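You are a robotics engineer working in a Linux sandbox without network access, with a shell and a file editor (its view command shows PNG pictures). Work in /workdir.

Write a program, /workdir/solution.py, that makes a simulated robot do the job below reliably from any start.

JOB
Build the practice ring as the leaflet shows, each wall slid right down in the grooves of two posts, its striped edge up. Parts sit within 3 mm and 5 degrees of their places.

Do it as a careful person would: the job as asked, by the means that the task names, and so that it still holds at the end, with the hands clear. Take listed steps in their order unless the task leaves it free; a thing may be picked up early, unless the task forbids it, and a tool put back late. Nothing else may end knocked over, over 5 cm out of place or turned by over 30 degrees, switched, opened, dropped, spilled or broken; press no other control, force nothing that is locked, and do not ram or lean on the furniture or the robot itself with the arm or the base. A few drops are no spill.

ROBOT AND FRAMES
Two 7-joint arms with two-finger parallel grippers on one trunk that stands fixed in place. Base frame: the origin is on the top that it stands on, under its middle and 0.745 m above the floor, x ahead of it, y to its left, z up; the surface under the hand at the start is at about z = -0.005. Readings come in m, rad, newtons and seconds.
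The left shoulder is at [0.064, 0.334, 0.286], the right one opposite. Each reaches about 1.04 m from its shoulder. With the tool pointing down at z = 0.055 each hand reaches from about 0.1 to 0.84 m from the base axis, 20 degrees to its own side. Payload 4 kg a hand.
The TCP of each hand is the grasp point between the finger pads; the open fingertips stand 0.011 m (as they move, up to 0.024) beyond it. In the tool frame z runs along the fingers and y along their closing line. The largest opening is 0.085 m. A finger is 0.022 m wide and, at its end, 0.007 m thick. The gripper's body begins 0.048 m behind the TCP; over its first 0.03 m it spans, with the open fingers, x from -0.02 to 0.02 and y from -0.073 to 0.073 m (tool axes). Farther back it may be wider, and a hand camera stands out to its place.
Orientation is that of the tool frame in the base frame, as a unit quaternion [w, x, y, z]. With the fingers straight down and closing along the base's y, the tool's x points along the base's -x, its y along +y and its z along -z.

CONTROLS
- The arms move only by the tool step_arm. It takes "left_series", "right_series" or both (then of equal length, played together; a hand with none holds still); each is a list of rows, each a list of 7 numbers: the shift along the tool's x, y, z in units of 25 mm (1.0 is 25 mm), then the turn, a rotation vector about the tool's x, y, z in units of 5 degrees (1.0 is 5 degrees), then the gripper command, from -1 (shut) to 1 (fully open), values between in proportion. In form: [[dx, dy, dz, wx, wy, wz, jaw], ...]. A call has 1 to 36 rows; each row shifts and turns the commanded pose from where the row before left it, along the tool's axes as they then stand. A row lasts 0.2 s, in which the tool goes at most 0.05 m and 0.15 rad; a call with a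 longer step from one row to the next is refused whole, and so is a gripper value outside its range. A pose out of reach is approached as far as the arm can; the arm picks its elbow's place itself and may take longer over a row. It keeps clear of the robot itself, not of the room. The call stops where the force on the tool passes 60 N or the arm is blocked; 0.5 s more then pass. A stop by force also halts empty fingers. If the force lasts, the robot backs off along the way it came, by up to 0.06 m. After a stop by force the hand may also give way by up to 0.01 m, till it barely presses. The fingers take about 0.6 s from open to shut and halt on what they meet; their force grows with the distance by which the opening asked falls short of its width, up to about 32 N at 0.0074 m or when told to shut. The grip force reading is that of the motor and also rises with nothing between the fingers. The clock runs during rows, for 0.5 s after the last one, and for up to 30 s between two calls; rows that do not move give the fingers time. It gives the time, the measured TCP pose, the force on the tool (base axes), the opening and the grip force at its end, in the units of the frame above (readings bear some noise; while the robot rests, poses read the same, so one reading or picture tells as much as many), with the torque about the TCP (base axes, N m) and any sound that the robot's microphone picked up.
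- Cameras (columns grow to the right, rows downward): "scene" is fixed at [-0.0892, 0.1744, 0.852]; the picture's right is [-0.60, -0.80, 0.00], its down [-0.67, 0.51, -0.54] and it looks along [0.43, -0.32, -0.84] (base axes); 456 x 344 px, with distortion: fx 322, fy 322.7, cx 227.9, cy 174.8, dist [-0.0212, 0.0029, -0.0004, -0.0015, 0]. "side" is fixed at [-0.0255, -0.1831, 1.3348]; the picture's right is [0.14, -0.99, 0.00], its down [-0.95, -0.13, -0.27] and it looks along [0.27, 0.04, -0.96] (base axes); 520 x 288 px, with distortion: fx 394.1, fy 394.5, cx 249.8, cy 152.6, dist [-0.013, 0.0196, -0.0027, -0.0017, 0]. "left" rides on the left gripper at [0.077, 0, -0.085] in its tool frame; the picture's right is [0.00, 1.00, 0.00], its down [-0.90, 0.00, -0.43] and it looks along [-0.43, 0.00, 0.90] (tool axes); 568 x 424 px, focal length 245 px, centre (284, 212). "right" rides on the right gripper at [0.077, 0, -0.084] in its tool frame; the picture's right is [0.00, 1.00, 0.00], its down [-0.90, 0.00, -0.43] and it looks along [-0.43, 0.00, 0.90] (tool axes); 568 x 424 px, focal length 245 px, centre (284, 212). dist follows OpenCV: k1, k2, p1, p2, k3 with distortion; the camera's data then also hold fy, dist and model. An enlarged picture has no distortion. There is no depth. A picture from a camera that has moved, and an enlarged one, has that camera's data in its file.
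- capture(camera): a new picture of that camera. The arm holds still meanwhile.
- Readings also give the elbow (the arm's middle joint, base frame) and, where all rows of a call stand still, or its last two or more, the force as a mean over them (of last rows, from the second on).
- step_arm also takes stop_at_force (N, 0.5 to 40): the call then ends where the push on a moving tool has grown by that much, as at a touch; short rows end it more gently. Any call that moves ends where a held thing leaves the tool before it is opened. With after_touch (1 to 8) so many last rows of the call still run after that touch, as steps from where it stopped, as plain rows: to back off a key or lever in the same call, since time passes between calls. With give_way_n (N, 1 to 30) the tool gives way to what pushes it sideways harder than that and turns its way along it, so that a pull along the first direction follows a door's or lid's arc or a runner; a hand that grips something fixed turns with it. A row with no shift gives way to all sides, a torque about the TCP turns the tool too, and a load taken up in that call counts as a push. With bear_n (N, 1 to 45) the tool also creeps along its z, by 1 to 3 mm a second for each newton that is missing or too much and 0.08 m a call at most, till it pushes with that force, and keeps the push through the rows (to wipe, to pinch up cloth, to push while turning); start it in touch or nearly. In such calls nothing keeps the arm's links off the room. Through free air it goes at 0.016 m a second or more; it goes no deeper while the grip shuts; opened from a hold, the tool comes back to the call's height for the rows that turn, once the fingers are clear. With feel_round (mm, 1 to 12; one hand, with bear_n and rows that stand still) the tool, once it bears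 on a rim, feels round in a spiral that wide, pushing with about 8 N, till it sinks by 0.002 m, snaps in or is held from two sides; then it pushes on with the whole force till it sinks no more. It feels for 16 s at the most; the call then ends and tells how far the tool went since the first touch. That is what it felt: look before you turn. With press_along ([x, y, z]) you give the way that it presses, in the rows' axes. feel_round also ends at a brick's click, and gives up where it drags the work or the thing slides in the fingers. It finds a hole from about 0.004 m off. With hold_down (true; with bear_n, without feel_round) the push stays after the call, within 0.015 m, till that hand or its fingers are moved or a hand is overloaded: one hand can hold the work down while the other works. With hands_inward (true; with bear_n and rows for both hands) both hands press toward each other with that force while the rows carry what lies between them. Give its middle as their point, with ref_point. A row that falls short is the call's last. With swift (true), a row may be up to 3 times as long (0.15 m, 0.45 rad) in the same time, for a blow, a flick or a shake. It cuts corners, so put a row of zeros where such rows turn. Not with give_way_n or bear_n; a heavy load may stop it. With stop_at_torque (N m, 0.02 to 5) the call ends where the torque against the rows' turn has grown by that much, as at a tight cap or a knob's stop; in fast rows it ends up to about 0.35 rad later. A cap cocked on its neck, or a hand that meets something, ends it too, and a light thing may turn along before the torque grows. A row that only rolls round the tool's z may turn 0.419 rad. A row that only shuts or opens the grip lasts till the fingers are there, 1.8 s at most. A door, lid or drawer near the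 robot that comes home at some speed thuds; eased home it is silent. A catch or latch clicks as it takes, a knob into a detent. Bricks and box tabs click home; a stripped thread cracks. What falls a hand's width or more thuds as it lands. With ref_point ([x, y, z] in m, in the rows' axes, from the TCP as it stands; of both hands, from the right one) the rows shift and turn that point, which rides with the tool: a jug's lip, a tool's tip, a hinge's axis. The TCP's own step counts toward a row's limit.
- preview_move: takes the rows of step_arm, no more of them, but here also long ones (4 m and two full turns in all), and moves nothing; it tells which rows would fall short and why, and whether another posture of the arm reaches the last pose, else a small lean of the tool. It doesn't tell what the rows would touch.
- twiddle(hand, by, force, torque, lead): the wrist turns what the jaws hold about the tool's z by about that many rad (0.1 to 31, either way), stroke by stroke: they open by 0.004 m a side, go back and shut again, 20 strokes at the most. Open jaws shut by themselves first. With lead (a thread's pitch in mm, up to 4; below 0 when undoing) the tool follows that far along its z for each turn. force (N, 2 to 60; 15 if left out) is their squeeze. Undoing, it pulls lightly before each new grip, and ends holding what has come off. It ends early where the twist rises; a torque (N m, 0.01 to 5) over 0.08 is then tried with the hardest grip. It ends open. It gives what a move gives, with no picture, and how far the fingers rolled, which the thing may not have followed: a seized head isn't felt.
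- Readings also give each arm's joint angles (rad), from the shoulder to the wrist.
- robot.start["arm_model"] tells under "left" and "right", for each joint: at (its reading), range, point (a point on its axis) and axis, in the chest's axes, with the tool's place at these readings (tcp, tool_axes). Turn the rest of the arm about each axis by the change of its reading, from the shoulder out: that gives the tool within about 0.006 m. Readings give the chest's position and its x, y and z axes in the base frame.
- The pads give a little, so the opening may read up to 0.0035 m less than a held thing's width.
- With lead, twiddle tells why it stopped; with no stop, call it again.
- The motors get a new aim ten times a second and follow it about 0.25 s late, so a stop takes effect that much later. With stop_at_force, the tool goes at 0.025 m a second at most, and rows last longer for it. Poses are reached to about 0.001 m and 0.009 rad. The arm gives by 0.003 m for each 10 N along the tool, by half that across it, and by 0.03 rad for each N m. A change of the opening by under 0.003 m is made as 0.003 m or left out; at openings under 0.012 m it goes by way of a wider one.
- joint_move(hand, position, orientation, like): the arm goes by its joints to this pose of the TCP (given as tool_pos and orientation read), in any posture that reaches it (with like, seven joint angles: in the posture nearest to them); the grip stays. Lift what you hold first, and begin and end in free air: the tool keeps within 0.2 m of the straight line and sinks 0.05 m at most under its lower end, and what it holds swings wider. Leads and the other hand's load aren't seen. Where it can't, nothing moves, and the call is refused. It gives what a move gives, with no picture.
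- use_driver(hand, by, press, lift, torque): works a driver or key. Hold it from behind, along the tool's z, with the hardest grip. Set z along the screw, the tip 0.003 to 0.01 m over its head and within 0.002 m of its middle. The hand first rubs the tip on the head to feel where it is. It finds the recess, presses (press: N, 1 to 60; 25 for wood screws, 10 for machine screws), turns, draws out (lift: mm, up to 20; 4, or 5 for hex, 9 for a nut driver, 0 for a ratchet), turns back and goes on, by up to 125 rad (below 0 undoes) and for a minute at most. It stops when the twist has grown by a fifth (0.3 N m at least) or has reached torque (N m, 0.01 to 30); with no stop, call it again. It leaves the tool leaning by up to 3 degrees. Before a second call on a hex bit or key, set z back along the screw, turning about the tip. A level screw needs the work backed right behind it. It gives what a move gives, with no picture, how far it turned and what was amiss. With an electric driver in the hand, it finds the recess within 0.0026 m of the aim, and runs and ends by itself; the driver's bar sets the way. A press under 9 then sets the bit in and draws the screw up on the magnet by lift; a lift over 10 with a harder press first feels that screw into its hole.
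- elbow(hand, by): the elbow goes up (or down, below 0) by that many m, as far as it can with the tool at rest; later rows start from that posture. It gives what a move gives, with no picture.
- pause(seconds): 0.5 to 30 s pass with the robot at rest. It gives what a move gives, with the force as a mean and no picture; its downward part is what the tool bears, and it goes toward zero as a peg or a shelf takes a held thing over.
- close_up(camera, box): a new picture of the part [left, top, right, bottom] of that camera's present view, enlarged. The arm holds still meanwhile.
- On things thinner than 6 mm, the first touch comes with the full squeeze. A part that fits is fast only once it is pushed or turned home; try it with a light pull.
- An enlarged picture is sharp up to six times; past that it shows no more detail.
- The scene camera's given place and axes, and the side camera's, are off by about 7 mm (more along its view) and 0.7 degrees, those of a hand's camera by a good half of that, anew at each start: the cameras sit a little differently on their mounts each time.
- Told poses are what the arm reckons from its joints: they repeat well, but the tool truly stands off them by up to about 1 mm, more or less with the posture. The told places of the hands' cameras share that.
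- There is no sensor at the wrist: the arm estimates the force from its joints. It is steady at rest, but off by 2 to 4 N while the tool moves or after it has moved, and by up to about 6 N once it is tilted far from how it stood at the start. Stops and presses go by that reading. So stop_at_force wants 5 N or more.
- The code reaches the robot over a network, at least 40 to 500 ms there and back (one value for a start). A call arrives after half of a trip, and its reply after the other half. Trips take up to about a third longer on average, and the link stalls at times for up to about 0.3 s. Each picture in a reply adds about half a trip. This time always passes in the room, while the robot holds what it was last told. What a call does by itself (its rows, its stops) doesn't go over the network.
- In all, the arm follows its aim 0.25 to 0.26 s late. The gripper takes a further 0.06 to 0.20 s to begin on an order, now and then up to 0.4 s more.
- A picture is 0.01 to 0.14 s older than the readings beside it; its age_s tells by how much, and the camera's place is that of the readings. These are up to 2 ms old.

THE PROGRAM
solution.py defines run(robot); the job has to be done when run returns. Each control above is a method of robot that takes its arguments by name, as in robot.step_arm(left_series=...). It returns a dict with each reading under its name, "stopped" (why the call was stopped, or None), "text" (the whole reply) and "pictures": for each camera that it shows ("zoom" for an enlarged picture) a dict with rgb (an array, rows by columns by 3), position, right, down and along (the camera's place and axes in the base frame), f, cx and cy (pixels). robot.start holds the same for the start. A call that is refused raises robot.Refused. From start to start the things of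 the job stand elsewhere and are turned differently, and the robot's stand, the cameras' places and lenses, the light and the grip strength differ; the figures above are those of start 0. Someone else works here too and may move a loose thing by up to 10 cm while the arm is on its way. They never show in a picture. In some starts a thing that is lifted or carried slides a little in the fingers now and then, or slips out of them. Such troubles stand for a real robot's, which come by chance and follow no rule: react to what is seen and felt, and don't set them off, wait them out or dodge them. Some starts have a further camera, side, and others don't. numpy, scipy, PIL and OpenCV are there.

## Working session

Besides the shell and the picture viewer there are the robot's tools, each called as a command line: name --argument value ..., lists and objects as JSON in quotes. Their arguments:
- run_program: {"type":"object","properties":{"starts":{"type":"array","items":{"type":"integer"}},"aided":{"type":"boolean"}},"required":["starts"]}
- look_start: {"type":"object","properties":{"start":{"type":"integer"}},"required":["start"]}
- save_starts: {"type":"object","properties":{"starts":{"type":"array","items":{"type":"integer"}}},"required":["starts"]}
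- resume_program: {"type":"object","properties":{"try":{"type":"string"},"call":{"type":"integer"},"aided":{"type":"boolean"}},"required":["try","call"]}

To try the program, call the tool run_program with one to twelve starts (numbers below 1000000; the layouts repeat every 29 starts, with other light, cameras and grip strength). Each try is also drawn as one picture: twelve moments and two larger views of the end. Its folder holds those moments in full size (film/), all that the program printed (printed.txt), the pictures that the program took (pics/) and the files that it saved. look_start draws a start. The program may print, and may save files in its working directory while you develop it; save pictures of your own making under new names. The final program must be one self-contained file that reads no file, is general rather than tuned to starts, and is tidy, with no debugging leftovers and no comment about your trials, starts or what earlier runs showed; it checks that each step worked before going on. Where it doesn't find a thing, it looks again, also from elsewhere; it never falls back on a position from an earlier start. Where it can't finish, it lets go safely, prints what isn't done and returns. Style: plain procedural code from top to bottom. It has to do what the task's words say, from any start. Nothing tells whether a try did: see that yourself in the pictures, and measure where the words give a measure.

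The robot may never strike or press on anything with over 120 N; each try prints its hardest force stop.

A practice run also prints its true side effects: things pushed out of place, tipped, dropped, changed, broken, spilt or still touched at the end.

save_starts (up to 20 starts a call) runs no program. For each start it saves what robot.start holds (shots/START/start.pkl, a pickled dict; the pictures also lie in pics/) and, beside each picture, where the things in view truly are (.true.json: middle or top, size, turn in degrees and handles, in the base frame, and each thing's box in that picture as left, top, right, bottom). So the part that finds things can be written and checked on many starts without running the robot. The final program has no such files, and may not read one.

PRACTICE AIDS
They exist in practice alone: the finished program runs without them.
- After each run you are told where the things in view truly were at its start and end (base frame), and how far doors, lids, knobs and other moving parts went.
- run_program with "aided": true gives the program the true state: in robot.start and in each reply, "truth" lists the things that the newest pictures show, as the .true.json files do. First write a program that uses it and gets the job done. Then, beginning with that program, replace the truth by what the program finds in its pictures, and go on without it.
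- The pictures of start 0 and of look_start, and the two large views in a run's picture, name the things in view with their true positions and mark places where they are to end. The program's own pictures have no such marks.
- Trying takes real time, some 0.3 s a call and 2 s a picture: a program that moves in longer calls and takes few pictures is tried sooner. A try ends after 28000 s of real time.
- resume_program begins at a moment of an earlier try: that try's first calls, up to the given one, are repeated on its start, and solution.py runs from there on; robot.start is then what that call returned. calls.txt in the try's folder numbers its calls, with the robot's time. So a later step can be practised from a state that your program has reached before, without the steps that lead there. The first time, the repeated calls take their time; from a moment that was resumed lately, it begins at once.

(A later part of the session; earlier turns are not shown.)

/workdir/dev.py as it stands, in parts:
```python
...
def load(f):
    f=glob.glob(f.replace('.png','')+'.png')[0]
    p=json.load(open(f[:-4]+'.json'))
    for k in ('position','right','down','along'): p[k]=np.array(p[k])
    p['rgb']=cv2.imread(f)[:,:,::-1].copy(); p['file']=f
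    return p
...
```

```bash
cd /workdir && cat rs.py m.py pm.py dev.py; ls runs | tail -20
```

```text
# rs.py run : short summary of each start's log
import sys,glob,re
for d in sorted(glob.glob(f'runs/{int(sys.argv[1]):03d}_start*'),key=lambda d:int(d.split('start')[1])):
    L=open(d+'/log.txt').read().splitlines();pr=open(d+'/printed.txt').read().strip()[-70:]
    print('==',d.split('start')[1],pr,'| plans',sum('PLAN' in l for l in L),'calls',L[-1].split()[0]);n=0
    for l in L:
        w=l.split();show=re.search('LOST|NO PLAN|no way|preview|PLAN \w+ None|blocked|held None|DROP',l)
        m=re.search(r'\[(.*?)\]',l);v=[float(x) for x in m.group(1).replace(',','').split()] if m and w[2] in('held','misfit') else None
        if w[2]=='short' and 'changed by as much' not in l and 'left the tool' not in l: show=True
        if w[2]=='sight' and float(w[4])<0.55: show=True
        if w[2]=='board' and 'None' in l: show=True
        if w[2]=='held' and v and max(map(abs,v))>1: show=True
        if w[2]=='misfit' and (float(w[5])<0.5 or max(map(abs,v[:3]))>1.3 or max(map(abs,v[3:]))>3): show=True
        if show:
            n+=1
            if n<=int(sys.argv[2] if len(sys.argv)>2 else 8): print('  ',w[0],' '.join(w[2:])[:170])
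# m.py run[:start] cols scale call... : pictures by call number, with recorded fits drawn when 'd' is given
from dev import *
from pm import *
import pickle,os
r,cols,sc=sys.argv[1],int(sys.argv[2]),float(sys.argv[3]);ims=[];dr='d' in sys.argv
for n in sys.argv[4:]:
    if n=='d': continue
    if ':' in n: r=n;continue
    M=picmap(r);n=max(k for k in M if k<=int(n));im=cv2.imread(M[n])
    if dr:
        F=[f for f in pickle.load(open(rundir(r)+'/fits.pkl','rb')) if f['views'][-1]['call']==n]
        if F: f=max(F,key=lambda f:f['share']);im=draw(thaw(f['views'][-1],M),f['kind'],f['pose'])
    im=im[::-1,::-1].copy();cv2.putText(im,f'{r} {n}',(3,20),0,0.7,(0,255,0),2);ims.append(im)
grid(ims,cols,'v/a.png',sc)
import glob,sys
def rundir(r): 
    a,_,b=str(r).partition(':'); return sorted(glob.glob(f'runs/{int(a):03d}_start{b or "*"}'))[0]
def picmap(r):
    d=rundir(r);calls=[int(l.split()[0]) for l in open(d+'/calls.txt') if 'capture' in l or 'close_up' in l]
    fs=sorted((f for f in glob.glob(d+'/pics/*.png') if '/000_' not in f),key=lambda f:int(f.split('/')[-1].split('_')[0]))
    return dict(zip(calls,fs))
import json,glob,cv2,numpy as np
np.set_printoptions(suppress=True,linewidth=200,precision=4)
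def load(f):
    f=glob.glob(f.replace('.png','')+'.png')[0]
    p=json.load(open(f[:-4]+'.json'))
    for k in ('position','right','down','along'): p[k]=np.array(p[k])
    p['rgb']=cv2.imread(f)[:,:,::-1].copy(); p['file']=f
    return p
import lib
from lib import *
def fakejob(w=0.085):
    a=np.arctan2(0.4302,0.9027);M=frame((0.0773,0,-0.0858));M[:3,:3]=np.array([[0,1,0],[-np.cos(a),0,-np.sin(a)],[-np.sin(a),0,np.cos(a)]]).T
    return {'mount':{h:M for h in HANDS},'camera error':{h:np.eye(4) for h in HANDS},'cast':{h:np.zeros(3,np.float32) for h in HANDS},'calibrated':set(),'reading':{h+'_grip_width':w for h in HANDS}}
from lay import truth
def tpose(t): return frame(t['centre'],t['yaw']*DEG)
def bgr(v): return np.clip(v['rgb'][:,:,::-1],0,255).astype(np.uint8).copy()
def grid(ims,cols,f,sc=1):
    ims=list(ims)
    while len(ims)%cols: ims.append(np.zeros_like(ims[0]))
    im=np.vstack([np.hstack(ims[i:i+cols]) for i in range(0,len(ims),cols)])
    cv2.imwrite(f,cv2.resize(im,None,fx=sc,fy=sc,interpolation=cv2.INTER_AREA))
def draw(v,kind,pose,im=None,col=(0,255,0)):
    im=bgr(v) if im is None else im
    e=part_edges(kind,v,pose) if kind!='board' else board_edges()
    w=pixels(v,apply(pose,e[:,:3]));ok=sample(v['open'],w)>.99
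    for p,o in zip(w,ok):
        if abs(p).max()<5000: cv2.circle(im,tuple((p*16).round().astype(int).tolist()),14,col if o else (255,0,255),-1,cv2.LINE_AA,4)
    return im
def thaw(v,M):
    v=dict(v);v['rgb']=cv2.imread(M[v['call']])[:,:,::-1].astype(np.float32);v['open']=cv2.imdecode(v['open'],0).astype(np.float32)
    v['hues']=hues(cv2.GaussianBlur(v['rgb'],(0,0),.7))-v['cast'];return v
008_start1
008_start18
008_start25
008_start4
008_start5
008_start6
009_start9
010_start0
010_start1
010_start10
010_start12
010_start2
010_start3
010_start5
010_start7
011_start10
012_start1
012_start12
012_start25
012_start7
```

```bash
cd /workdir && sed -i "s/show=re.search('LOST/show=re.search(r'LOST/" rs.py && grep -v -E " (sight|bring|board|held|gripped|misfit) " runs/012_start12/log.txt | cut -c1-230 | head -120
```

```text
  28   57.9 calibrated right 5 1.052 [0.57 0.09 8.92 0.28 0.03 0.14] [266.1 -50.32 15.45 0.05 0.12 -98.22]
  48  100.3 calibrated left 5 0.940 [-0.93 1.12 1.9 -0.16 -0.36 -0.08] [266.5 -50.3 15.15 0.06 0.05 -98.12]
  48  100.3 noted lid [430 132 5.15 0 0 0]
  48  100.3 noted tyre [352 226 4.15 0 0 0]
  48  100.3 noted post [295 196 34.15 0 0 0]
  48  100.3 noted post [148 151 34.15 0 0 0]
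  48  100.3 noted post [112 250 34.15 0 0 0]
  48  100.3 noted post [337 121 34.15 0 0 0]
  48  100.3 noted wall [236 -338 37.15 0 0 168]
  48  100.3 noted wall [258 -232 37.15 0 0 169.5]
  48  100.3 noted wall [252 -268 37.15 0 0 169.5]
  48  100.3 noted wall [242 -302 37.15 0 0 169.5]
  52  110.9 inspect lid left 1 1.000 [429.1 130.7 5.57 0 -0 -21.13]
  56  115.5 inspect tyre left 1 0.800 [352.4 225.8 4.5 0 -0 0]
  60  120.0 inspect post left 1 1.000 [294.2 195.3 34.76 0 -0 -16.3]
  64  124.9 inspect post left 1 1.000 [146.7 153.3 34.83 -0 -0 27.42]
  68  136.3 preview 36 right hand would fall short: row 9, 10, 11, 12, 13, 14, 15 (row 9: joint 6 at its end (1 is at the shoulder); short by 0.033 m and 0.0 rad; another posture of the arm reaches the last pose)
  69  136.3 preview 36 right hand would fall short: row 9, 10, 11, 12 (row 9: joint 6 at its end (1 is at the shoulder); short by 0.032 m and 0.017 rad; another posture of the arm reaches the last pose)
  70  136.3 preview 36 right hand would fall short: row 9, 10, 11, 12, 13, 14, 15 (row 9: joint 6 at its end (1 is at the shoulder); short by 0.034 m and 0.0 rad; another posture of the arm reaches the last pose)
  71  136.3 preview 36 right hand would fall short: row 9, 10, 11 (row 9: joint 6 at its end (1 is at the shoulder); short by 0.032 m and 0.017 rad; another posture of the arm reaches the last pose)
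  71  136.3 no way right [0.112 0.137 0.118] [0.436 -0 0] 0.153
  72  136.3 preview 36 right hand would fall short: row 9, 10, 11, 12, 13, 14, 15 (row 9: joint 6 at its end (1 is at the shoulder); short by 0.067 m and 0.0 rad; another posture of the arm reaches the last pose)
  73  136.3 preview 36 right hand would fall short: row 9, 10, 11 (row 9: joint 6 at its end (1 is at the shoulder); short by 0.064 m and 0.017 rad; another posture of the arm reaches the last pose)
  74  136.3 preview 36 right hand would fall short: row 8, 9, 10, 11, 12, 13, 14, 15 (row 8: joint 6 at its end (1 is at the shoulder); short by 0.034 m and 0.0 rad; another posture of the arm reaches the last pose)
  75  136.3 preview 36 right hand would fall short: row 8, 9, 10, 11, 12 (row 8: joint 6 at its end (1 is at the shoulder); short by 0.032 m and 0.017 rad; another posture of the arm reaches the last pose)
  75  136.3 no way right [0.168 0.153 0.118] [0.378 0.218 0] 0.963
  76  136.3 preview 36 right hand would fall short: row 8, 9, 10, 11, 12, 13, 14, 15, 20, 21, 22 (row 8: joint 6 at its end (1 is at the shoulder); short by 0.034 m and 0.0 rad; another posture of the arm reaches the last pose)
  77  136.3 preview 36 right hand would fall short: row 8, 9, 10, 11 (row 8: joint 6 at its end (1 is at the shoulder); short by 0.032 m and 0.017 rad; another posture of the arm reaches the last pose)
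  78  136.3 preview 36 right hand would fall short: row 8, 9, 10, 11, 12, 13, 14, 15, 18, 20, 21, 22, 23 (row 8: joint 6 at its end (1 is at the shoulder); short by 0.067 m and 0.0 rad; another posture of the arm reaches the last 
  79  136.3 preview 36 right hand would fall short: row 8, 9, 10, 11, 12 (row 8: joint 6 at its end (1 is at the shoulder); short by 0.064 m and 0.017 rad; another posture of the arm reaches the last pose)
  79  136.3 no way right [0.209 0.194 0.118] [0.218 0.378 0] 1.567
  80  136.3 preview 36 right hand would fall short: row 7, 8, 9, 10, 11, 12, 13, 14, 15, 16, 17, 18, 19, 20, 21, 22, 23, 24, 25, 26, 27 (row 7: joint 6 at its end (1 is at the shoulder); short by 0.031 m and 0.017 rad; another pos
  81  136.3 preview 36 right hand would fall short: row 7, 8, 9, 10, 11 (row 7: joint 6 at its end (1 is at the shoulder); short by 0.032 m and 0.017 rad; another posture of the arm reaches the last pose)
  82  136.3 preview 36 right hand would fall short: row 7, 8, 9, 10, 11, 12, 13, 14, 15, 16, 17, 18, 19, 20, 21, 22, 23, 24, 25, 26, 27 (row 7: joint 6 at its end (1 is at the shoulder); short by 0.031 m and 0.017 rad; another pos
  83  136.3 preview 36 right hand would fall short: row 7, 8, 9, 10, 11, 12 (row 7: joint 6 at its end (1 is at the shoulder); short by 0.032 m and 0.017 rad; another posture of the arm reaches the last pose)
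  83  136.3 no way right [0.225 0.25 0.118] [0 0.436 0] 2.042
  84  136.3 preview 36 right hand would fall short: row 8, 9, 10, 11, 12, 13, 14 (row 8: joint 6 at its end (1 is at the shoulder); short by 0.034 m and 0.0 rad; another posture of the arm reaches the last pose)
  85  136.3 preview 36 right hand would fall short: row 8, 9, 10, 11 (row 8: joint 6 at its end (1 is at the shoulder); short by 0.032 m and 0.017 rad; another posture of the arm reaches the last pose)
  86  136.3 preview 36 right hand would fall short: row 8, 9, 10, 11, 12, 13, 14 (row 8: joint 6 at its end (1 is at the shoulder); short by 0.034 m and 0.0 rad; another posture of the arm reaches the last pose)
  87  136.3 preview 36 right hand would fall short: row 8, 9, 10, 11 (row 8: joint 6 at its end (1 is at the shoulder); short by 0.032 m and 0.017 rad; another posture of the arm reaches the last pose)
  87  136.3 no way right [0.149 0.187 0.117] [0.68 0.393 0] 1.067
  93  160.6 inspect post left 1 1.000 [109.5 250.9 34.49 0.03 -0.04 48.92]
  97  167.1 inspect post left 1 1.000 [337.7 122.1 34.46 -0 0 -31.93]
 101  174.2 inspect wall left 1 1.000 [235.3 -338.3 37.76 0 -0 168.9]
 105  178.9 inspect wall left 1 1.000 [256.2 -232.2 37.87 0 -0 168.9]
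 109  183.1 inspect wall left 1 1.000 [249.3 -267.8 37.89 0 0 168.9]
 113  187.3 inspect wall left 1 1.000 [242.5 -302.9 37.63 0 0 168.9]
 113  187.3 PLAN lid the lid right 0.737 [429.1 130.7 5.57 0 -0 -21.13] 12
 117  196.4 preview 36 right hand would fall short: row 9, 10, 11, 12, 13, 14 (row 9: joint 6 at its end (1 is at the shoulder); short by 0.067 m and 0.0 rad; another posture of the arm reaches the last pose)
 118  196.4 preview 36 right hand would fall short: row 8, 9, 10 (row 8: joint 6 at its end (1 is at the shoulder); short by 0.032 m and 0.017 rad; another posture of the arm reaches the last pose)
 119  196.4 preview 36 right hand would fall short: row 8, 9, 10, 11, 12, 13, 14 (row 8: joint 6 at its end (1 is at the shoulder); short by 0.034 m and 0.0 rad; another posture of the arm reaches the last pose)
 120  196.4 preview 36 right hand would fall short: row 8, 9, 10, 11 (row 8: joint 6 at its end (1 is at the shoulder); short by 0.032 m and 0.017 rad; another posture of the arm reaches the last pose)
 120  196.4 no way right [0.425 0.132 0.122] [-0.075 -0.195 -0] 1.763
 120  196.4 PLAN lid the lid left 4.500 [429.1 130.7 5.57 0 -0 -21.13] 24
 146  249.9 PLAN tyre the tyre left 0.233 [352.4 225.8 4.5 0 -0 0] 0
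 164  285.2 short left the force on the tool changed by as much as was asked [0.7 0.4 3.22 -0.25 -0.03 0.09]
 174  303.9 PLAN post post 2 left 0.279 [337.7 122.1 34.46 -0 0 58.07] 0
 197  345.4 PLAN post post 3 left 0.612 [294.2 195.3 34.76 -0 -0 163.7] 12
 220  389.0 PLAN post post 4 right 0.761 [146.7 153.3 34.83 -0 -0 27.42] 12
 224  400.3 preview 36 right hand would fall short: row 11, 12, 13, 14, 15, 16, 17, 18 (row 11: joint 6 at its end (1 is at the shoulder); short by 0.033 m and 0.017 rad; another posture of the arm reaches the last pose)
 225  400.3 preview 36 right hand would fall short: row 10, 11, 12, 13, 14 (row 10: joint 6 at its end (1 is at the shoulder); short by 0.005 m and 0.0 rad; another posture of the arm reaches the last pose)
 226  400.3 preview 36 right hand would fall short: row 11, 12, 13, 14, 15, 16, 17, 21, 22, 23, 24, 25, 26, 27, 28, 29, 30, 31, 32, 33, 34, 35, 36 (row 11: joint 6 at its end (1 is at the shoulder); short by 0.033 m and 0.017 rad;
 255  457.7 PLAN post post 1 right 2.880 [109.5 250.9 34.49 -0.01 -0.07 138.9] 24
 273  497.8 LOST post [0.266 -0.05 0.142]
 289  532.1 fallen post [0.79]
 289  532.1 noted post [328.1 -10.59 26.92 -7.71 90.54 3.88]
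 305  564.4 inspect post right 3 0.961 [327.6 -10.9 26.27 -5.98 90.04 6.04]
 309  570.3 inspect wall right 1 1.000 [255.8 -232.3 38.09 -0 -0.01 168.8]
 313  574.7 inspect wall right 1 1.000 [248.8 -267.4 38.09 -0 -0 168.8]
 313  574.7 PLAN post None left 10.127 [327.6 -10.9 26.27 65.66 75 74.82] 90
 353  655.8 inspect post left 3 0.924 [247.2 -114.3 25.27 8.56 123.2 123.4]
 353  655.8 PLAN post None left 6.698 [247.2 -114.3 25.27 8.56 123.2 123.4] 48
 369  694.2 short left None [36.91 -22.25 43.65 3 -2.69 -18.1]
 375  713.5 short left the force on the tool changed by as much as was asked [-9.35 0.8 10.45 -0.12 0.05 0.27]
 394  746.7 inspect post left 3 0.916 [248.7 -113.2 25.38 8.28 123.2 123.4]
 394  746.7 PLAN post None left 6.731 [248.7 -113.2 25.38 8.28 123.2 123.4] 48
 395  746.7 preview 27 left hand would fall short: row 11, 12, 13, 14, 15, 16, 17, 18, 19, 20, 21, 22, 23, 24, 25, 26, 27 (row 11: joint 6, 7 at its end (1 is at the shoulder); short by 0.001 m and 0.105 rad; another posture of th
 396  746.7 preview 32 left hand would fall short: row 18, 19, 20, 21, 22, 23, 24, 25, 26, 27, 28, 29, 30, 31, 32 (row 18: joint 6, 7 at its end (1 is at the shoulder); short by 0.002 m and 0.105 rad; another posture of the arm re
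 397  746.7 preview 36 left hand would fall short: row 31, 32, 33, 34, 35, 36 (row 31: joint 6, 7 at its end (1 is at the shoulder); short by 0.021 m and 0.0 rad; another posture of the arm reaches the last pose)
 398  746.7 preview 31 left hand would fall short: row 12, 13, 14, 15, 16, 17, 18, 19, 20, 21, 22, 23, 24, 25, 26, 27, 28, 29 (row 12: joint 6, 7 at its end (1 is at the shoulder); short by 0.001 m and 0.052 rad; another posture o
 399  746.7 preview 36 left hand would fall short: row 19, 20, 21, 22, 23, 24, 25, 26, 27, 28, 29, 30, 31, 32, 34 (row 19: joint 6, 7 at its end (1 is at the shoulder); short by 0.001 m and 0.07 rad; another posture of the arm rea
 399  746.7 no way left [0.251 -0.092 0.126] [-0.725 0.098 0] 2.219
 399  746.7 PLAN post None right 7.484 [248.7 -113.2 25.38 8.28 123.2 123.4] 48
 431  818.9 inspect post right 1 0.609 [177.5 -68.46 52.21 -0.24 0.19 -142.9]
 435  826.1 inspect post right 2 0.805 [177.5 -68.77 52.85 -0.25 0.09 -143.2]
 435  826.1 PLAN post post 1 right 0.241 [177.5 -68.77 52.85 -0.25 0.09 -143.2] 0
 459  869.2 PLAN wall wall 4 left 0.433 [248.8 -267.4 38.09 -0 -0 168.8] 0
 464  885.3 preview 20 left hand would fall short: row 12, 13, 14, 15, 16, 17, 18, 19, 20 (row 12: the arm would meet the robot's body; short by 0.028 m and 0.035 rad; another posture of the arm reaches the last pose)
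 465  885.3 preview 28 left hand would fall short: row 18, 19, 20, 21, 22, 23, 24, 25, 26, 27, 28 (row 18: the arm would meet the robot's body; short by 0.015 m and 0.035 rad; another posture of the arm reaches the last pose)
 466  885.3 preview 32 left hand would fall short: row 25, 26, 27, 28, 29, 30, 31, 32 (row 25: the arm would meet the robot's body; short by 0.032 m and 0.0 rad; another posture of the arm reaches the last pose)
 467  885.3 preview 20 left hand would fall short: row 13, 14, 15, 16, 17, 18, 19, 20 (row 13: joint 6, 7 at its end (1 is at the shoulder); short by 0.023 m and 0.052 rad; another posture of the arm reaches the last pose)
 468  885.3 preview 28 left hand would fall short: row 16, 17, 18, 19, 20, 21, 22, 23, 24, 25, 26 (row 16: the arm would meet the robot's body; short by 0.011 m and 0.017 rad; another posture of the arm reaches the last pose)
 468  885.3 no way left [0.261 -0.27 0.125] [0 -0 0] 1.052
 468  885.3 PLAN wall wall 2 left 0.469 [255.8 -232.3 38.09 -0 -0.01 168.8] 0
 481  916.7 LOST wall [0.255 -0.233 0.111]
 486  922.9 inspect wall left 1 1.000 [235.5 -338.5 37.85 0 -0 168.8]
 490  927.3 inspect wall left 1 0.989 [249.4 -267.8 37.73 -0 -0 168.8]
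 494  932.0 inspect wall left 1 1.000 [242.3 -303.1 37.87 0 0 168.8]
 508  957.5 noted wall [254 -232 37.59 0 0 169.5]
 513  966.0 inspect wall left 1 0.989 [257.4 -233.2 37.79 -0 0 168.8]
 513  966.0 PLAN wall wall 4 left 0.319 [257.4 -233.2 37.79 -0 0 168.8] 0
 530 1007.2 short left the force on the tool changed by as much as was asked [0.29 -0.35 5.6 -0.24 0.15 -0.03]
 537 1019.6 PLAN wall wall 2 left 0.589 [242.3 -303.1 37.87 0 0 168.8] 0
 538 1019.6 preview 13 left hand would fall short: row 10, 11, 12, 13 (row 10: joint 7 at its end (1 is at the shoulder); short by 0.022 m and 0.105 rad; another posture of the arm reaches the last pose)
 539 1019.6 preview 23 left hand would fall short: row 15, 16, 17, 18, 19, 20, 21, 22, 23 (row 15: the arm would meet the robot's body; short by 0.004 m and 0.087 rad; another posture of the arm reaches the last pose)
 540 1019.6 preview 31 left hand would fall short: row 23, 24, 25, 26, 27, 28, 29, 30, 31 (row 23: the arm would meet the robot's body; short by 0.034 m and 0.0 rad; another posture of the arm reaches the last pose)
 541 1019.6 preview 16 left hand would fall short: row 11, 12, 13, 14 (row 11: joint 6, 7 at its end (1 is at the shoulder); short by 0.025 m and 0.105 rad; another posture of the arm reaches the last pose)
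 542 1019.6 preview 26 left hand would fall short: row 15, 16, 17, 18, 19, 20, 21, 22, 23, 24 (row 15: the arm would meet the robot's body; short by 0.0 m and 0.052 rad; another posture of the arm reaches the last pose)
 542 1019.6 no way left [0.254 -0.305 0.125] [-0 0 0] 1.079
 542 1019.6 PLAN wall wall 2 right 0.746 [249.4 -267.8 37.73 -0 -0 168.8] 12
 563 1072.9 short right the force on the tool changed by as much as was asked [0.6 0.1 2.85 0.13 0.25 0.1]
 570 1084.2 PLAN wall wall 1 right 1.230 [235.5 -338.5 37.85 0 -0 168.8] 12
 588 1127.7 short right the force on the tool changed by as much as was asked [0.92 -0.16 3.05 -0.01 -0.07 -0.03]
 594 1136.5 PLAN wall wall 3 right 3.515 [242.3 -303.1 37.87 0 0 168.8] 12
```

```bash
cd /workdir && ls runs/012_start12 && python3 -c "
import pickle
s=pickle.load(open('shots/0/start.pkl','rb'))
import pprint
pprint.pprint(s['arm_model'])
print(s.keys())
"; cat src/40*
```

```text
calls.txt
film
film.png
fits.pkl
job.pkl
log.txt
pics
printed.txt
solution.py
{'left': {'at': [0.76323, 0.42429, -0.08744, 1.50954, 0.0391, 1.20829, 2.28516],
          'axis': [[0.0, 0.0, -1.0],
                   [0.6912, 0.7226, 0.0],
                   [0.2975, -0.2845, 0.9113],
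                   [0.7462, 0.6648, -0.036],
                   [0.6127, -0.7068, -0.3535],
                   [0.7558, 0.6548, 0.0007],
                   [0.0013, -0.0004, -1.0]],
          'point': [[0.06, 0.33, -0.1283],
                    [0.0637, 0.3339, 0.0],
                    [0.1307, 0.2786, 0.1918],
                    [0.1885, 0.2145, 0.3837],
                    [0.3115, 0.063, 0.3103],
                    [0.3763, -0.012, 0.2728],
                    [0.3763, -0.0122, 0.1054]],
          'range': [[-3.05433, 3.05433],
                    [-2.19911, 2.19911],
                    [-3.05433, 3.05433],
                    [0.03491, 2.53073],
                    [-3.05433, 3.05433],
                    [-2.04204, 2.04204],
                    [-3.05433, 3.05433]],
          'slides': [False, False, False, False, False, False, False],
          'tcp': [0.3765, -0.0123, -0.0367],
          'tool_axes': [[-1.0, 0.0003, -0.0013],
                        [0.0003, 1.0, -0.0004],
                        [0.0013, -0.0004, -1.0]]},
 'right': {'at': [0.24888,
                  0.23387,
                  0.83217,
                  1.70013,
                  -0.1789,
                  1.28561,
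                  -2.52078],
           'axis': [[0.0, 0.0, 1.0],
                    [-0.2463, 0.9692, 0.0],
                    [-0.2246, -0.0571, -0.9728],
                    [0.5313, 0.8297, -0.1714],
                    [-0.7811, 0.5581, 0.2801],
                    [0.5812, 0.8138, -0.0005],
                    [-0.0007, 0.0011, 1.0]],
           'point': [[0.06, -0.33, -0.1283],
                     [0.0613, -0.3352, 0.0],
                     [0.1101, -0.3294, 0.2047],
                     [0.1608, -0.3121, 0.4082],
                     [0.327, -0.4231, 0.3488],
                     [0.4098, -0.4821, 0.3191],
                     [0.41, -0.4821, 0.1516]],
           'range': [[-3.05433, 3.05433],
                     [-2.19911, 2.19911],
                     [-3.05433, 3.05433],
                     [0.03491, 2.53073],
                     [-3.05433, 3.05433],
                     [-2.04204, 2.04204],
                     [-3.05433, 3.05433]],
           'slides': [False, False, False, False, False, False, False],
           'tcp': [0.4101, -0.4823, 0.0096],
           'tool_axes': [[-1.0, -0.0006, -0.0007],
                         [-0.0006, 1.0, -0.0011],
                         [0.0007, -0.0011, -1.0]]}}
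dict_keys(['stopped', 'text', 'time', 'left_tool_pos', 'left_orientation', 'left_wrist_force', 'left_moment', 'left_grip_width', 'left_gripper_force', 'left_joint angles', 'left_elbow', 'right_tool_pos', 'right_orientation', 'right_wrist_force', 'right_moment', 'right_grip_width', 'right_gripper_force', 'right_joint angles', 'right_elbow', 'chest position', 'chest axes', 'pictures', 'arm_model'])
# ---------------------------------------------------------------- the board

def board_edges():
    """The edges of the board's print."""
    edges = [square_edges(np.array([x * 1.0024, y * 1.0024 - 0.0001, 0]), 0.0134, DARK, GREY) for x, y in SOCKETS]
    edges += [square_edges(np.array([0, -0.0278, 0]), 0.02755, DARK, GREY),
              square_edges(np.array([0, -0.0278, 0]), 0.02392, RED, DARK),
              square_edges(np.array([-0.0613, -0.04915, 0]), 0.01876, BLUE, GREY),
              square_edges(np.zeros(3), BOARD_HALF - 0.05 * MM, GREY, WOOD, 8 * MM)]
    for x, y in np.sign(SOCKETS[1:]):
        corner = np.array([x, y, 0]) * 0.08897
        angles = np.arctan2(-y, -x) + np.linspace(-39, 39, 18) * DEG
        edges += [arc_edge(corner, 0.03318, angles, YELLOW, RED), arc_edge(corner, 0.03748, angles, RED, GREY),
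                  line_edge(corner, corner - [0, 0.033 * y, 0], (x, 0, 0), YELLOW, GREY),
                  line_edge(corner, corner - [0.033 * x, 0, 0], (0, y, 0), YELLOW, GREY)]
    return np.vstack(edges)


def board_colours(points):
    """The colours of the board's print at points of its frame."""
    def square(middle, half):
        return np.abs(points[..., :2] - middle).max(axis=-1) < half

    colours = np.zeros(points.shape[:-1] + (3,), np.float32) + WOOD
    colours[square((0, 0), BOARD_HALF)] = GREY
    for socket in SOCKETS[1:]:
        distance = norm(points[..., :2] - 0.89 * np.array(socket), axis=-1)
        colours[square((0, 0), 0.089) & (distance < 0.0375)] = RED
        colours[square((0, 0), 0.089) & (distance < 0.033)] = YELLOW
    for socket in SOCKETS:
        colours[square(socket, 0.0134)] = DARK
    colours[square((0, -0.028), 0.0275)] = DARK
    colours[square((0, -0.028), 0.024)] = RED
    colours[square((0, -0.028), 0.021) & (abs(abs(points[..., 0]) - abs(points[..., 1] + 0.028)) < 0.0035)] = GREY
    colours[square((-0.061, -0.049), 0.019)] = BLUE
    return colours


def spot_board(view, height):
    """The best match of the board's print anywhere in the view."""
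    cell = 0.005
    grid = ground_grid(AREA_LOW, AREA_HIGH, cell, height)
    where = pixels(view, grid)
    seen = sample(view["open"], where)[..., None]
    weights = np.float32([1, 1, 0.4])
    plan = (sample(view["hues"], where) * seen + hues(GREY) * (1 - seen)) * weights
    plan = cv2.GaussianBlur(plan.astype(np.float32), (0, 0), 1)
    plan -= cv2.GaussianBlur(plan, (0, 0), 8)
    patch = ground_grid((-0.14, -0.14), (0.141, 0.141), cell, 0)
    best = (-1, None)
    for yaw in np.arange(0, 360, 5) * DEG:
        print_ = cv2.GaussianBlur(hues(board_colours(apply(frame(yaw=-yaw), patch))) * weights, (0, 0), 1)
        print_ -= cv2.GaussianBlur(print_, (0, 0), 8)
        energy = cv2.matchTemplate(plan ** 2, np.ones_like(print_), cv2.TM_CCORR)
        match = cv2.matchTemplate(plan, print_, cv2.TM_CCORR) / (energy + np.sum(print_ ** 2))
        row, column = np.unravel_index(match.argmax(), match.shape)
        if match[row, column] > best[0]:
            best = (match[row, column], frame(grid[row + len(patch) // 2, column + len(patch) // 2], yaw))
    return best[1]


def fit_board(view, guess, rough=False, lean=0.01):
    """The board's pose in one view, or None where its print doesn't match."""
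    edges = board_edges()
    reaches = np.array([9, 6, 4, 2, 1, 0.7] if rough else [2.5, 1.2, 0.7]) * MM
    pose, share = fit_edges([view], guess, lambda *_: edges, reaches, np.array([0.01, 0.01, 0.005, lean, lean, 0.05]))
    job_debug["board share"] = share  #DBG
    return pose if share > 0.5 else None


def calibrate_on_board(views, boards):
    """The camera's mounting error and the board's pose that make the views agree."""
    in_camera = [inv(view["pose"]) @ board for view, board in zip(views, boards)]
    level = frame(boards[-1][:3, 3], yaw_of(boards[-1]))

    def misses(guess):
        board, error = level @ from_vector(guess[:6]), from_vector(guess[6:])
        each = [to_vector(inv(board) @ view["told"] @ error @ seen) / [2e-4, 2e-4, 3e-4, 1.2e-3, 1.2e-3, 6e-4]
                for view, seen in zip(views, in_camera)]
        return np.concatenate(each + [guess[3:5] / 0.003, guess[6:9] / 0.004, guess[9:] / 0.008])

    best = least_squares(misses, np.zeros(12), x_scale=1e-3)
    return from_vector(best.x[6:]), level @ from_vector(best.x[:6]), np.abs(best.fun[:-8]).max()


def colour_cast(views, board):
    """How this camera's hues differ from the typical ones, judged by the board's grey."""
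    points = ground_grid((-0.12, -0.12), (0.12, 0.12), 0.006, 0).reshape(-1, 3)
    points = apply(board, points[np.all(board_colours(points) == GREY, axis=1)])
    values = [hues(sample(view["rgb"], pixels(view, points)))[sample(view["open"], pixels(view, points)) > 0.99]
              for view in views]
    return np.median(np.vstack(values), axis=0) - hues(GREY)
```

```bash
cd /workdir && sed -n '355,376p;455,483p' runs/012_start12/calls.txt | cut -c1-200; sed -n '/^ 353/,/^ 376/p' runs/012_start12/log.txt | cut -c1-200;  sed -n '/^ 468/,/^ 486/p' runs/012_start12/log.txt | cut -c1-200
```

```text
355 665.4 s step_arm
356 670.9 s elbow
357 671.5 s preview_move
358 672.2 s close_up
359 673.0 s preview_move
360 677.8 s step_arm
361 678.4 s close_up
362 680.5 s step_arm
363 681.0 s close_up
364 681.8 s close_up
365 685.1 s step_arm
366 685.6 s close_up
367 686.7 s preview_move
368 690.8 s step_arm
369 694.2 s step_arm
370 695.8 s step_arm
371 696.4 s preview_move
372 699.8 s step_arm
373 703.1 s elbow
374 706.5 s step_arm
375 713.5 s step_arm
376 715.4 s step_arm
455 865.0 s step_arm
456 866.6 s step_arm
457 869.2 s step_arm
458 869.7 s capture
459 870.5 s close_up
460 875.5 s preview_move
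461 879.7 s step_arm
462 883.5 s step_arm
463 885.3 s elbow
464 885.9 s preview_move
465 886.5 s preview_move
466 887.1 s preview_move
467 887.7 s preview_move
468 888.1 s preview_move
469 892.7 s preview_move
470 896.7 s step_arm
471 899.0 s elbow
472 903.0 s step_arm
473 905.0 s elbow
474 905.5 s preview_move
475 906.1 s close_up
476 906.9 s preview_move
477 910.9 s step_arm
478 911.5 s capture
479 913.6 s step_arm
480 914.1 s capture
481 916.7 s step_arm
482 917.4 s preview_move
483 921.1 s step_arm
 353  655.8 inspect post left 3 0.924 [247.2 -114.3 25.27 8.56 123.2 123.4]
 353  655.8 PLAN post None left 6.698 [247.2 -114.3 25.27 8.56 123.2 123.4] 48
 358  670.9 sight post 1.000 [0.34 0.51 0.75 0 0.01 -0]
 361  677.8 sight post 1.000 [-0.16 -0.14 -0.09 -0 -0.02 -0]
 362  680.5 gripped 0.020 [-0.9 1.1 0.2 0.03 0.06 0.11]
 363  680.5 sight post 1.000 [-0.08 0.08 -0.06 0 -0.12 -0]
 364  680.5 held 0.860 [0 -0.23 -0.01 0.24 -0.01 -0]
 366  685.1 held 0.820 [0.03 -0.21 -0.12 0.22 -0.01 0.01]
 369  694.2 short left None [36.91 -22.25 43.65 3 -2.69 -18.1]
 375  713.5 short left the force on the tool changed by as much as was asked [-9.35 0.8 10.45 -0.12 0.05 0.27]
 394  746.7 inspect post left 3 0.916 [248.7 -113.2 25.38 8.28 123.2 123.4]
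 394  746.7 PLAN post None left 6.731 [248.7 -113.2 25.38 8.28 123.2 123.4] 48
 395  746.7 preview 27 left hand would fall short: row 11, 12, 13, 14, 15, 16, 17, 18, 19, 20, 21, 22, 23, 24, 25, 26, 27 (row 11: joint 6, 7 at its end (1 is at the shoulder); short by 0.001 m and 0.
 396  746.7 preview 32 left hand would fall short: row 18, 19, 20, 21, 22, 23, 24, 25, 26, 27, 28, 29, 30, 31, 32 (row 18: joint 6, 7 at its end (1 is at the shoulder); short by 0.002 m and 0.105 rad;
 397  746.7 preview 36 left hand would fall short: row 31, 32, 33, 34, 35, 36 (row 31: joint 6, 7 at its end (1 is at the shoulder); short by 0.021 m and 0.0 rad; another posture of the arm reaches th
 398  746.7 preview 31 left hand would fall short: row 12, 13, 14, 15, 16, 17, 18, 19, 20, 21, 22, 23, 24, 25, 26, 27, 28, 29 (row 12: joint 6, 7 at its end (1 is at the shoulder); short by 0.001 m an
 399  746.7 preview 36 left hand would fall short: row 19, 20, 21, 22, 23, 24, 25, 26, 27, 28, 29, 30, 31, 32, 34 (row 19: joint 6, 7 at its end (1 is at the shoulder); short by 0.001 m and 0.07 rad; 
 399  746.7 no way left [0.251 -0.092 0.126] [-0.725 0.098 0] 2.219
 399  746.7 PLAN post None right 7.484 [248.7 -113.2 25.38 8.28 123.2 123.4] 48
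 410  779.0 sight post 1.000 [0.26 0.18 0.19 0.02 -0.08 0]
 413  785.6 sight post 0.992 [0.15 0.11 -0.19 -0.01 -0.04 -0]
 414  788.4 gripped 0.020 [-1.2 -0.8 2.8 0.41 -0.21 0.1]
 415  788.4 sight post 1.000 [0.12 -0.03 -0.27 -0 0.51 -0]
 416  788.4 held 0.740 [0.01 0.05 0.32 -0.06 0.07 -0.01]
 418  793.9 held 0.750 [-0.03 -0.05 0.13 0.06 -0.1 0.01]
 423  804.3 held 0.770 [0.01 -0.05 0.09 0.07 -0.06 -0.05]
 424  804.3 board 1.000 [0.27 0.45 0.23 -0.09 0.11 -0.15]
 425  811.5 bring [30 -85 36] off [0.5 0.49 0.52 -0.07 -0.05 0.09] [1.4 0.2 2.4 -0.32 -0.29 0]
 431  818.9 inspect post right 1 0.609 [177.5 -68.46 52.21 -0.24 0.19 -142.9]
 435  826.1 inspect post right 2 0.805 [177.5 -68.77 52.85 -0.25 0.09 -143.2]
 435  826.1 PLAN post post 1 right 0.241 [177.5 -68.77 52.85 -0.25 0.09 -143.2] 0
 440  838.4 sight post 0.984 [-0.01 -0.02 -0.07 0.02 0.03 0.09]
 443  843.5 sight post 0.992 [-0.24 0.17 0.03 0.01 0.02 0.03]
 444  846.1 gripped 0.020 [1.8 -0.6 1.6 0.1 0.13 0.02]
 445  846.1 sight post 1.000 [-0.03 0.29 0.12 -0 0.01 0.25]
 446  846.1 held 0.940 [0.9 0.03 -0.97 -0.17 0.74 0.01]
 448  850.6 held 0.970 [0.18 0.02 -0.18 -0.03 0.24 -0.06]
 451  854.8 held 0.990 [0.2 -0.01 -0.25 0.04 0.39 -0.08]
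 452  854.8 board 0.984 [0.27 -0.89 0.07 -0.09 0.17 -0.03]
 453  859.9 bring [-100 -100 40] off [-0.25 0.09 0.12 0.29 -0.08 0.01] [-1.4 -1.1 2 0.19 -0.24 0.11]
 454  862.5 bring [-100 -100 33.5] off [-0.22 0.01 0.02 0.29 -0.08 0.01] [-0.2 -1.1 2.3 0.07 -0.12 0.01]
 455  865.0 bring [-100 -100 21] off [-0.53 0.09 1.82 0.3 -0.24 0.01] [0.6 -0.6 5.1 -0.02 -0.05 -0.13]
 458  869.2 board 1.000 [-0.25 -0.35 -0.13 -0.06 0.1 -0.08]
 459  869.2 misfit post 1 0.773 [-0.56 -0.18 -0.32 0.07 0.01 -0.48]
 459  869.2 PLAN wall wall 4 left 0.433 [248.8 -267.4 38.09 -0 -0 168.8] 0
 464  885.3 preview 20 left hand would fall short: row 12, 13, 14, 15, 16, 17, 18, 19, 20 (row 12: the arm would meet the robot's body; short by 0.028 m and 0.035 rad; another posture of the arm reach
 465  885.3 preview 28 left hand would fall short: row 18, 19, 20, 21, 22, 23, 24, 25, 26, 27, 28 (row 18: the arm would meet the robot's body; short by 0.015 m and 0.035 rad; another posture of the a
 466  885.3 preview 32 left hand would fall short: row 25, 26, 27, 28, 29, 30, 31, 32 (row 25: the arm would meet the robot's body; short by 0.032 m and 0.0 rad; another posture of the arm reaches the
 467  885.3 preview 20 left hand would fall short: row 13, 14, 15, 16, 17, 18, 19, 20 (row 13: joint 6, 7 at its end (1 is at the shoulder); short by 0.023 m and 0.052 rad; another posture of the arm 
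 468  885.3 preview 28 left hand would fall short: row 16, 17, 18, 19, 20, 21, 22, 23, 24, 25, 26 (row 16: the arm would meet the robot's body; short by 0.011 m and 0.017 rad; another posture of the a
 468  885.3 no way left [0.261 -0.27 0.125] [0 -0 0] 1.052
 468  885.3 PLAN wall wall 2 left 0.469 [255.8 -232.3 38.09 -0 -0.01 168.8] 0
 475  905.0 sight wall 0.993 [-0.18 -0 0.06 -0 -0 0.1]
 478  910.9 sight wall 0.920 [0.17 0.17 0.23 -0 -0 0.04]
 479  913.6 gripped 0.004 [0 0.3 -0.9 0 0.09 -0.01]
 480  913.6 sight wall 1.000 [-0.04 0.16 0.21 -0 -0 -0.2]
 481  916.7 short left the held thing left the tool [-0.42 0.99 -20.38 0.02 0.21 -0.15]
 481  916.7 LOST wall [0.255 -0.233 0.111]
 486  922.9 inspect wall left 1 1.000 [235.5 -338.5 37.85 0 -0 168.8]
 490  927.3 inspect wall left 1 0.989 [249.4 -267.8 37.73 -0 -0 168.8]
 494  932.0 inspect wall left 1 1.000 [242.3 -303.1 37.87 0 0 168.8]
 508  957.5 noted wall [254 -232 37.59 0 0 169.5]
 513  966.0 inspect wall left 1 0.989 [257.4 -233.2 37.79 -0 0 168.8]
 513  966.0 PLAN wall wall 4 left 0.319 [257.4 -233.2 37.79 -0 0 168.8] 0
 518  978.6 sight wall 1.000 [0.39 0.09 0.4 -0 0 0]
 521  984.4 sight wall 0.918 [0.08 0.19 0.13 -0 -0 -0.07]
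 522  986.9 gripped 0.004 [-0.5 0.2 0.2 -0.05 0.2 0.04]
 523  986.9 sight wall 1.000 [-0.08 -0.17 0.19 -0 -0 0.25]
 527  994.3 board 1.000 [-0.44 0.51 0.17 0.2 0.17 0.22]
 528  998.6 bring [-100 0 91] off [-0.43 0.45 -0.44 0.15 -0.21 -0.03] [-0.3 -0.2 -0.2 0.12 0 0.12]
 529 1001.1 bring [-100 0 84.5] off [-0.29 0.22 -0.64 0.15 -0.21 -0.03] [-0.1 0.8 0.4 -0.09 0.12 0.06]
 530 1007.2 short left the force on the tool changed by as much as was asked [0.29 -0.35 5.6 -0.24 0.15 -0.03]
 530 1007.2 bring [-100 0 26] off [-0.35 -0.26 5.62 0.24 0.15 -0.03] [-0.4 0.3 0 0.09 0.11 -0.03]
 536 1019.6 board 1.000 [-0.06 0.14 -0.5 -0.03 -0.29 0.05]
 537 1019.6 misfit wall 4 0.785 [-0.7 0 0.6 -0 -0.14 -0]
 537 1019.6 PLAN wall wall 2 left 0.589 [242.3 -303.1 37.87 0 0 168.8] 0
 538 1019.6 preview 13 left hand would fall short: row 10, 11, 12, 13 (row 10: joint 7 at its end (1 is at the shoulder); short by 0.022 m and 0.105 rad; another posture of the arm reaches the last po
 539 1019.6 preview 23 left hand would fall short: row 15, 16, 17, 18, 19, 20, 21, 22, 23 (row 15: the arm would meet the robot's body; short by 0.004 m and 0.087 rad; another posture of the arm reach
 540 1019.6 preview 31 left hand would fall short: row 23, 24, 25, 26, 27, 28, 29, 30, 31 (row 23: the arm would meet the robot's body; short by 0.034 m and 0.0 rad; another posture of the arm reaches
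 541 1019.6 preview 16 left hand would fall short: row 11, 12, 13, 14 (row 11: joint 6, 7 at its end (1 is at the shoulder); short by 0.025 m and 0.105 rad; another posture of the arm reaches the last
 542 1019.6 preview 26 left hand would fall short: row 15, 16, 17, 18, 19, 20, 21, 22, 23, 24 (row 15: the arm would meet the robot's body; short by 0.0 m and 0.052 rad; another posture of the arm rea
 542 1019.6 no way left [0.254 -0.305 0.125] [-0 0 0] 1.079
 542 1019.6 PLAN wall wall 2 right 0.746 [249.4 -267.8 37.73 -0 -0 168.8] 12
 551 1045.2 sight wall 0.973 [0.37 0.19 0.26 0 0 -0.14]
 554 1051.0 sight wall 0.963 [-0.01 0.28 0.38 0 0 0]
 555 1053.7 gripped 0.004 [0.4 -0.4 1.7 0.09 -0.19 -0.05]
 556 1053.7 sight wall 0.850 [-0.03 -0.38 0.26 0 0 0.06]
 560 1060.0 board 1.000 [-0.05 -0.11 0.65 0.21 -0.11 -0.16]
 561 1064.1 bring [100 -0 91] off [-0.32 -0.13 0.38 -0.01 -0.26 0.11] [1.5 -0.1 2.7 -0.01 0.15 0.08]
 562 1066.6 bring [100 -0 84.5] off [-0.25 0.25 -0.02 0.1 -0.25 0.12] [0.4 0.3 2.8 -0.22 -0.26 -0.11]
 563 1072.9 short right the force on the tool changed by as much as was asked [0.6 0.1 2.85 0.13 0.25 0.1]
 563 1072.9 bring [100 -0 26] off [0.12 -0.01 2.98 0.1 -0.25 0.12] [-1 0.4 3.2 -0.05 -0.45 0.03]
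 569 1084.2 board 1.000 [0.08 0.04 -0.37 -0.29 0.08 -0.01]
 570 1084.2 misfit wall 2 0.731 [0.32 0 -0.53 -0 -0.15 0]
 570 1084.2 PLAN wall wall 1 right 1.230 [235.5 -338.5 37.85 0 -0 168.8] 12
 575 1093.9 sight wall 1.000 [-0.3 0.12 0.35 -0 0 -0.11]
 578 1099.6 sight wall 0.993 [-0.09 0.07 0.6 -0 0 0.01]
 579 1102.0 gripped 0.004 [0.2 -0.3 2.7 0.05 -0.22 0.01]
 580 1102.0 sight wall 0.900 [-0.05 -0.16 0.27 0 0 -0.01]
 585 1114.9 board 1.000 [0.38 -0.06 0.21 -0.04 -0.04 -0.03]
 586 1118.9 bring [0 -100 91] off [-0.41 -0.28 0.18 -0.1 0.3 -0.04] [-1.3 -1 3 0.14 -0.37 0.09]
 587 1121.6 bring [0 -100 84.5] off [-0.03 -0 -0.31 -0.1 0.3 -0.04] [-1.5 0.1 2.8 0.08 -0.38 0.18]
 588 1127.7 short right the force on the tool changed by as much as was asked [0.92 -0.16 3.05 -0.01 -0.07 -0.03]
 588 1127.7 bring [0 -100 26] off [0.25 0.15 3.15 -0 0.07 -0.03] [-0.1 -0.1 3.1 0.19 -0.04 -0.05]
 593 1136.5 board 1.000 [-0.2 -0.11 -0.34 0.04 0.04 0.01]
 594 1136.5 misfit wall 1 0.763 [0.24 0 0.28 -0 -0.09 0]
 594 1136.5 PLAN wall wall 3 right 3.515 [242.3 -303.1 37.87 0 0 168.8] 12
 598 1144.8 sight wall 0.945 [-0.75 0.15 0.5 0 -0 -0.12]
 601 1150.8 sight wall 0.934 [0.82 0.04 0.43 0 0 -0.03]
 602 1153.2 gripped 0.004 [1.1 0 2.6 0.23 -0.18 0.1]
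 603 1153.2 sight wall 0.825 [-0.76 0.65 0.23 -0 0 0.26]
 608 1165.5 board 1.000 [0.18 -0.21 0.18 0.21 -0.01 0.04]
 609 1169.5 bring [0 100 91] off [0.37 0.33 -0.45 -0.27 0.01 -0.1] [-0.2 -0.8 2.4 0.23 -0.24 0.04]
 610 1172.1 bring [0 100 84.5] off [-0.02 0.26 -1.15 -0.27 0.01 -0.1] [0.6 -1.3 3.1 0.22 -0.16 -0.07]
 611 1178.3 bring [0 100 26] off [0.02 0.5 3.25 -0.27 0.01 -0.1] [-0.8 0.7 11.7 0.31 0.01 -0.11]
 617 1190.6 board 1.000 [-0.34 0.13 -0.01 -0.14 0.06 -0.01]
 618 1190.6 misfit wall 3 0.806 [-0.86 0 0.55 -0 -0.18 -0]
 622 1197.6 board 1.000 [-0.13 0.39 -0.13 -0 -0.1 -0.01]
 623 1197.6 misfit the lid 1.000 [0.4 -0.2 0.48 0.11 0.11 0.08]
 624 1197.6 board 1.000 [-0 -0.02 -0.05 -0.02 0 0]
 625 1197.6 misfit the tyre 0.588 [0.31 0.39 0.69 0.11 -0.13 0]
 626 1197.6 board 1.000 [-0.01 -0.02 -0.01 0 0 0]
 627 1197.6 misfit post 1 0.000 [-0 0 0 0 -0 -0]
 628 1197.6 board 1.000 [-0.08 0.01 -0 0.01 0 -0.01]
 629 1197.6 misfit post 2 0.600 [-0.23 -0.13 11.61 0 0.01 0.42]
 630 1197.6 board 1.000 [-0.01 -0.01 -0.01 -0.02 -0 0]
 631 1197.6 misfit post 3 0.745 [-0.53 0.4 0.33 -0.01 -0.02 -0]
 632 1197.6 board 1.000 [0.09 0 -0.01 0 -0.01 0]
 633 1197.6 misfit post 4 0.745 [-0.04 -0.01 0.54 0 0 -0.41]
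 634 1197.6 board 1.000 [0.01 0 0.01 0.01 0.01 -0]
 635 1197.6 misfit wall 1 0.000 [0 0 0 0 -0 0]
 636 1197.6 board 1.000 [-0.01 -0 -0.02 -0.01 -0.01 0.01]
 637 1197.6 misfit wall 2 0.785 [-0.25 -0 1.43 0 -0.7 0]
 638 1197.6 board 1.000 [-0.01 -0 0.01 0 -0 -0]
 639 1197.6 misfit wall 3 0.892 [-0.86 0 0.71 -0 -0.35 -0]
 640 1197.6 board 1.000 [0.01 -0 0 0 0 0]
 641 1197.6 misfit wall 4 0.893 [-0.52 0 0.86 -0 -0.26 -0]
 642 1197.6 board 1.000 [-0.09 -0 0.01 -0 0 -0]
 643 1197.6 misfit post 1 0.000 [-0 0 0 0 -0 -0]
 647 1225.1 board 1.000 [0.16 0.01 0.41 -0.08 0.03 0.05]
 648 1225.1 misfit post 1 0.725 [-0.19 0.01 0.26 0 -0.01 0.09]
 649 1225.1 board 1.000 [-0 0.02 0.02 -0 0 -0]
 650 1225.1 misfit post 2 0.000 [-0 0 -0 -0 0 0]
 653 1233.4 board 1.000 [0.1 -0.08 -0.14 0 0.02 -0.08]
 654 1233.4 misfit post 2 0.725 [-0.13 -0.09 0.28 0 -0 0.33]
 657 1238.3 board 1.000 [0.07 -0.2 -0.21 0.02 0.03 -0.04]
 658 1238.3 misfit wall 1 0.763 [0.06 0 0.35 -0 -0.11 0]
 468  885.3 preview 28 left hand would fall short: row 16, 17, 18, 19, 20, 21, 22, 23, 24, 25, 26 (row 16: the arm would meet the robot's body; short by 0.011 m and 0.017 rad; another posture of the a
 468  885.3 no way left [0.261 -0.27 0.125] [0 -0 0] 1.052
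 468  885.3 PLAN wall wall 2 left 0.469 [255.8 -232.3 38.09 -0 -0.01 168.8] 0
 475  905.0 sight wall 0.993 [-0.18 -0 0.06 -0 -0 0.1]
 478  910.9 sight wall 0.920 [0.17 0.17 0.23 -0 -0 0.04]
 479  913.6 gripped 0.004 [0 0.3 -0.9 0 0.09 -0.01]
 480  913.6 sight wall 1.000 [-0.04 0.16 0.21 -0 -0 -0.2]
 481  916.7 short left the held thing left the tool [-0.42 0.99 -20.38 0.02 0.21 -0.15]
 481  916.7 LOST wall [0.255 -0.233 0.111]
 486  922.9 inspect wall left 1 1.000 [235.5 -338.5 37.85 0 -0 168.8]
```

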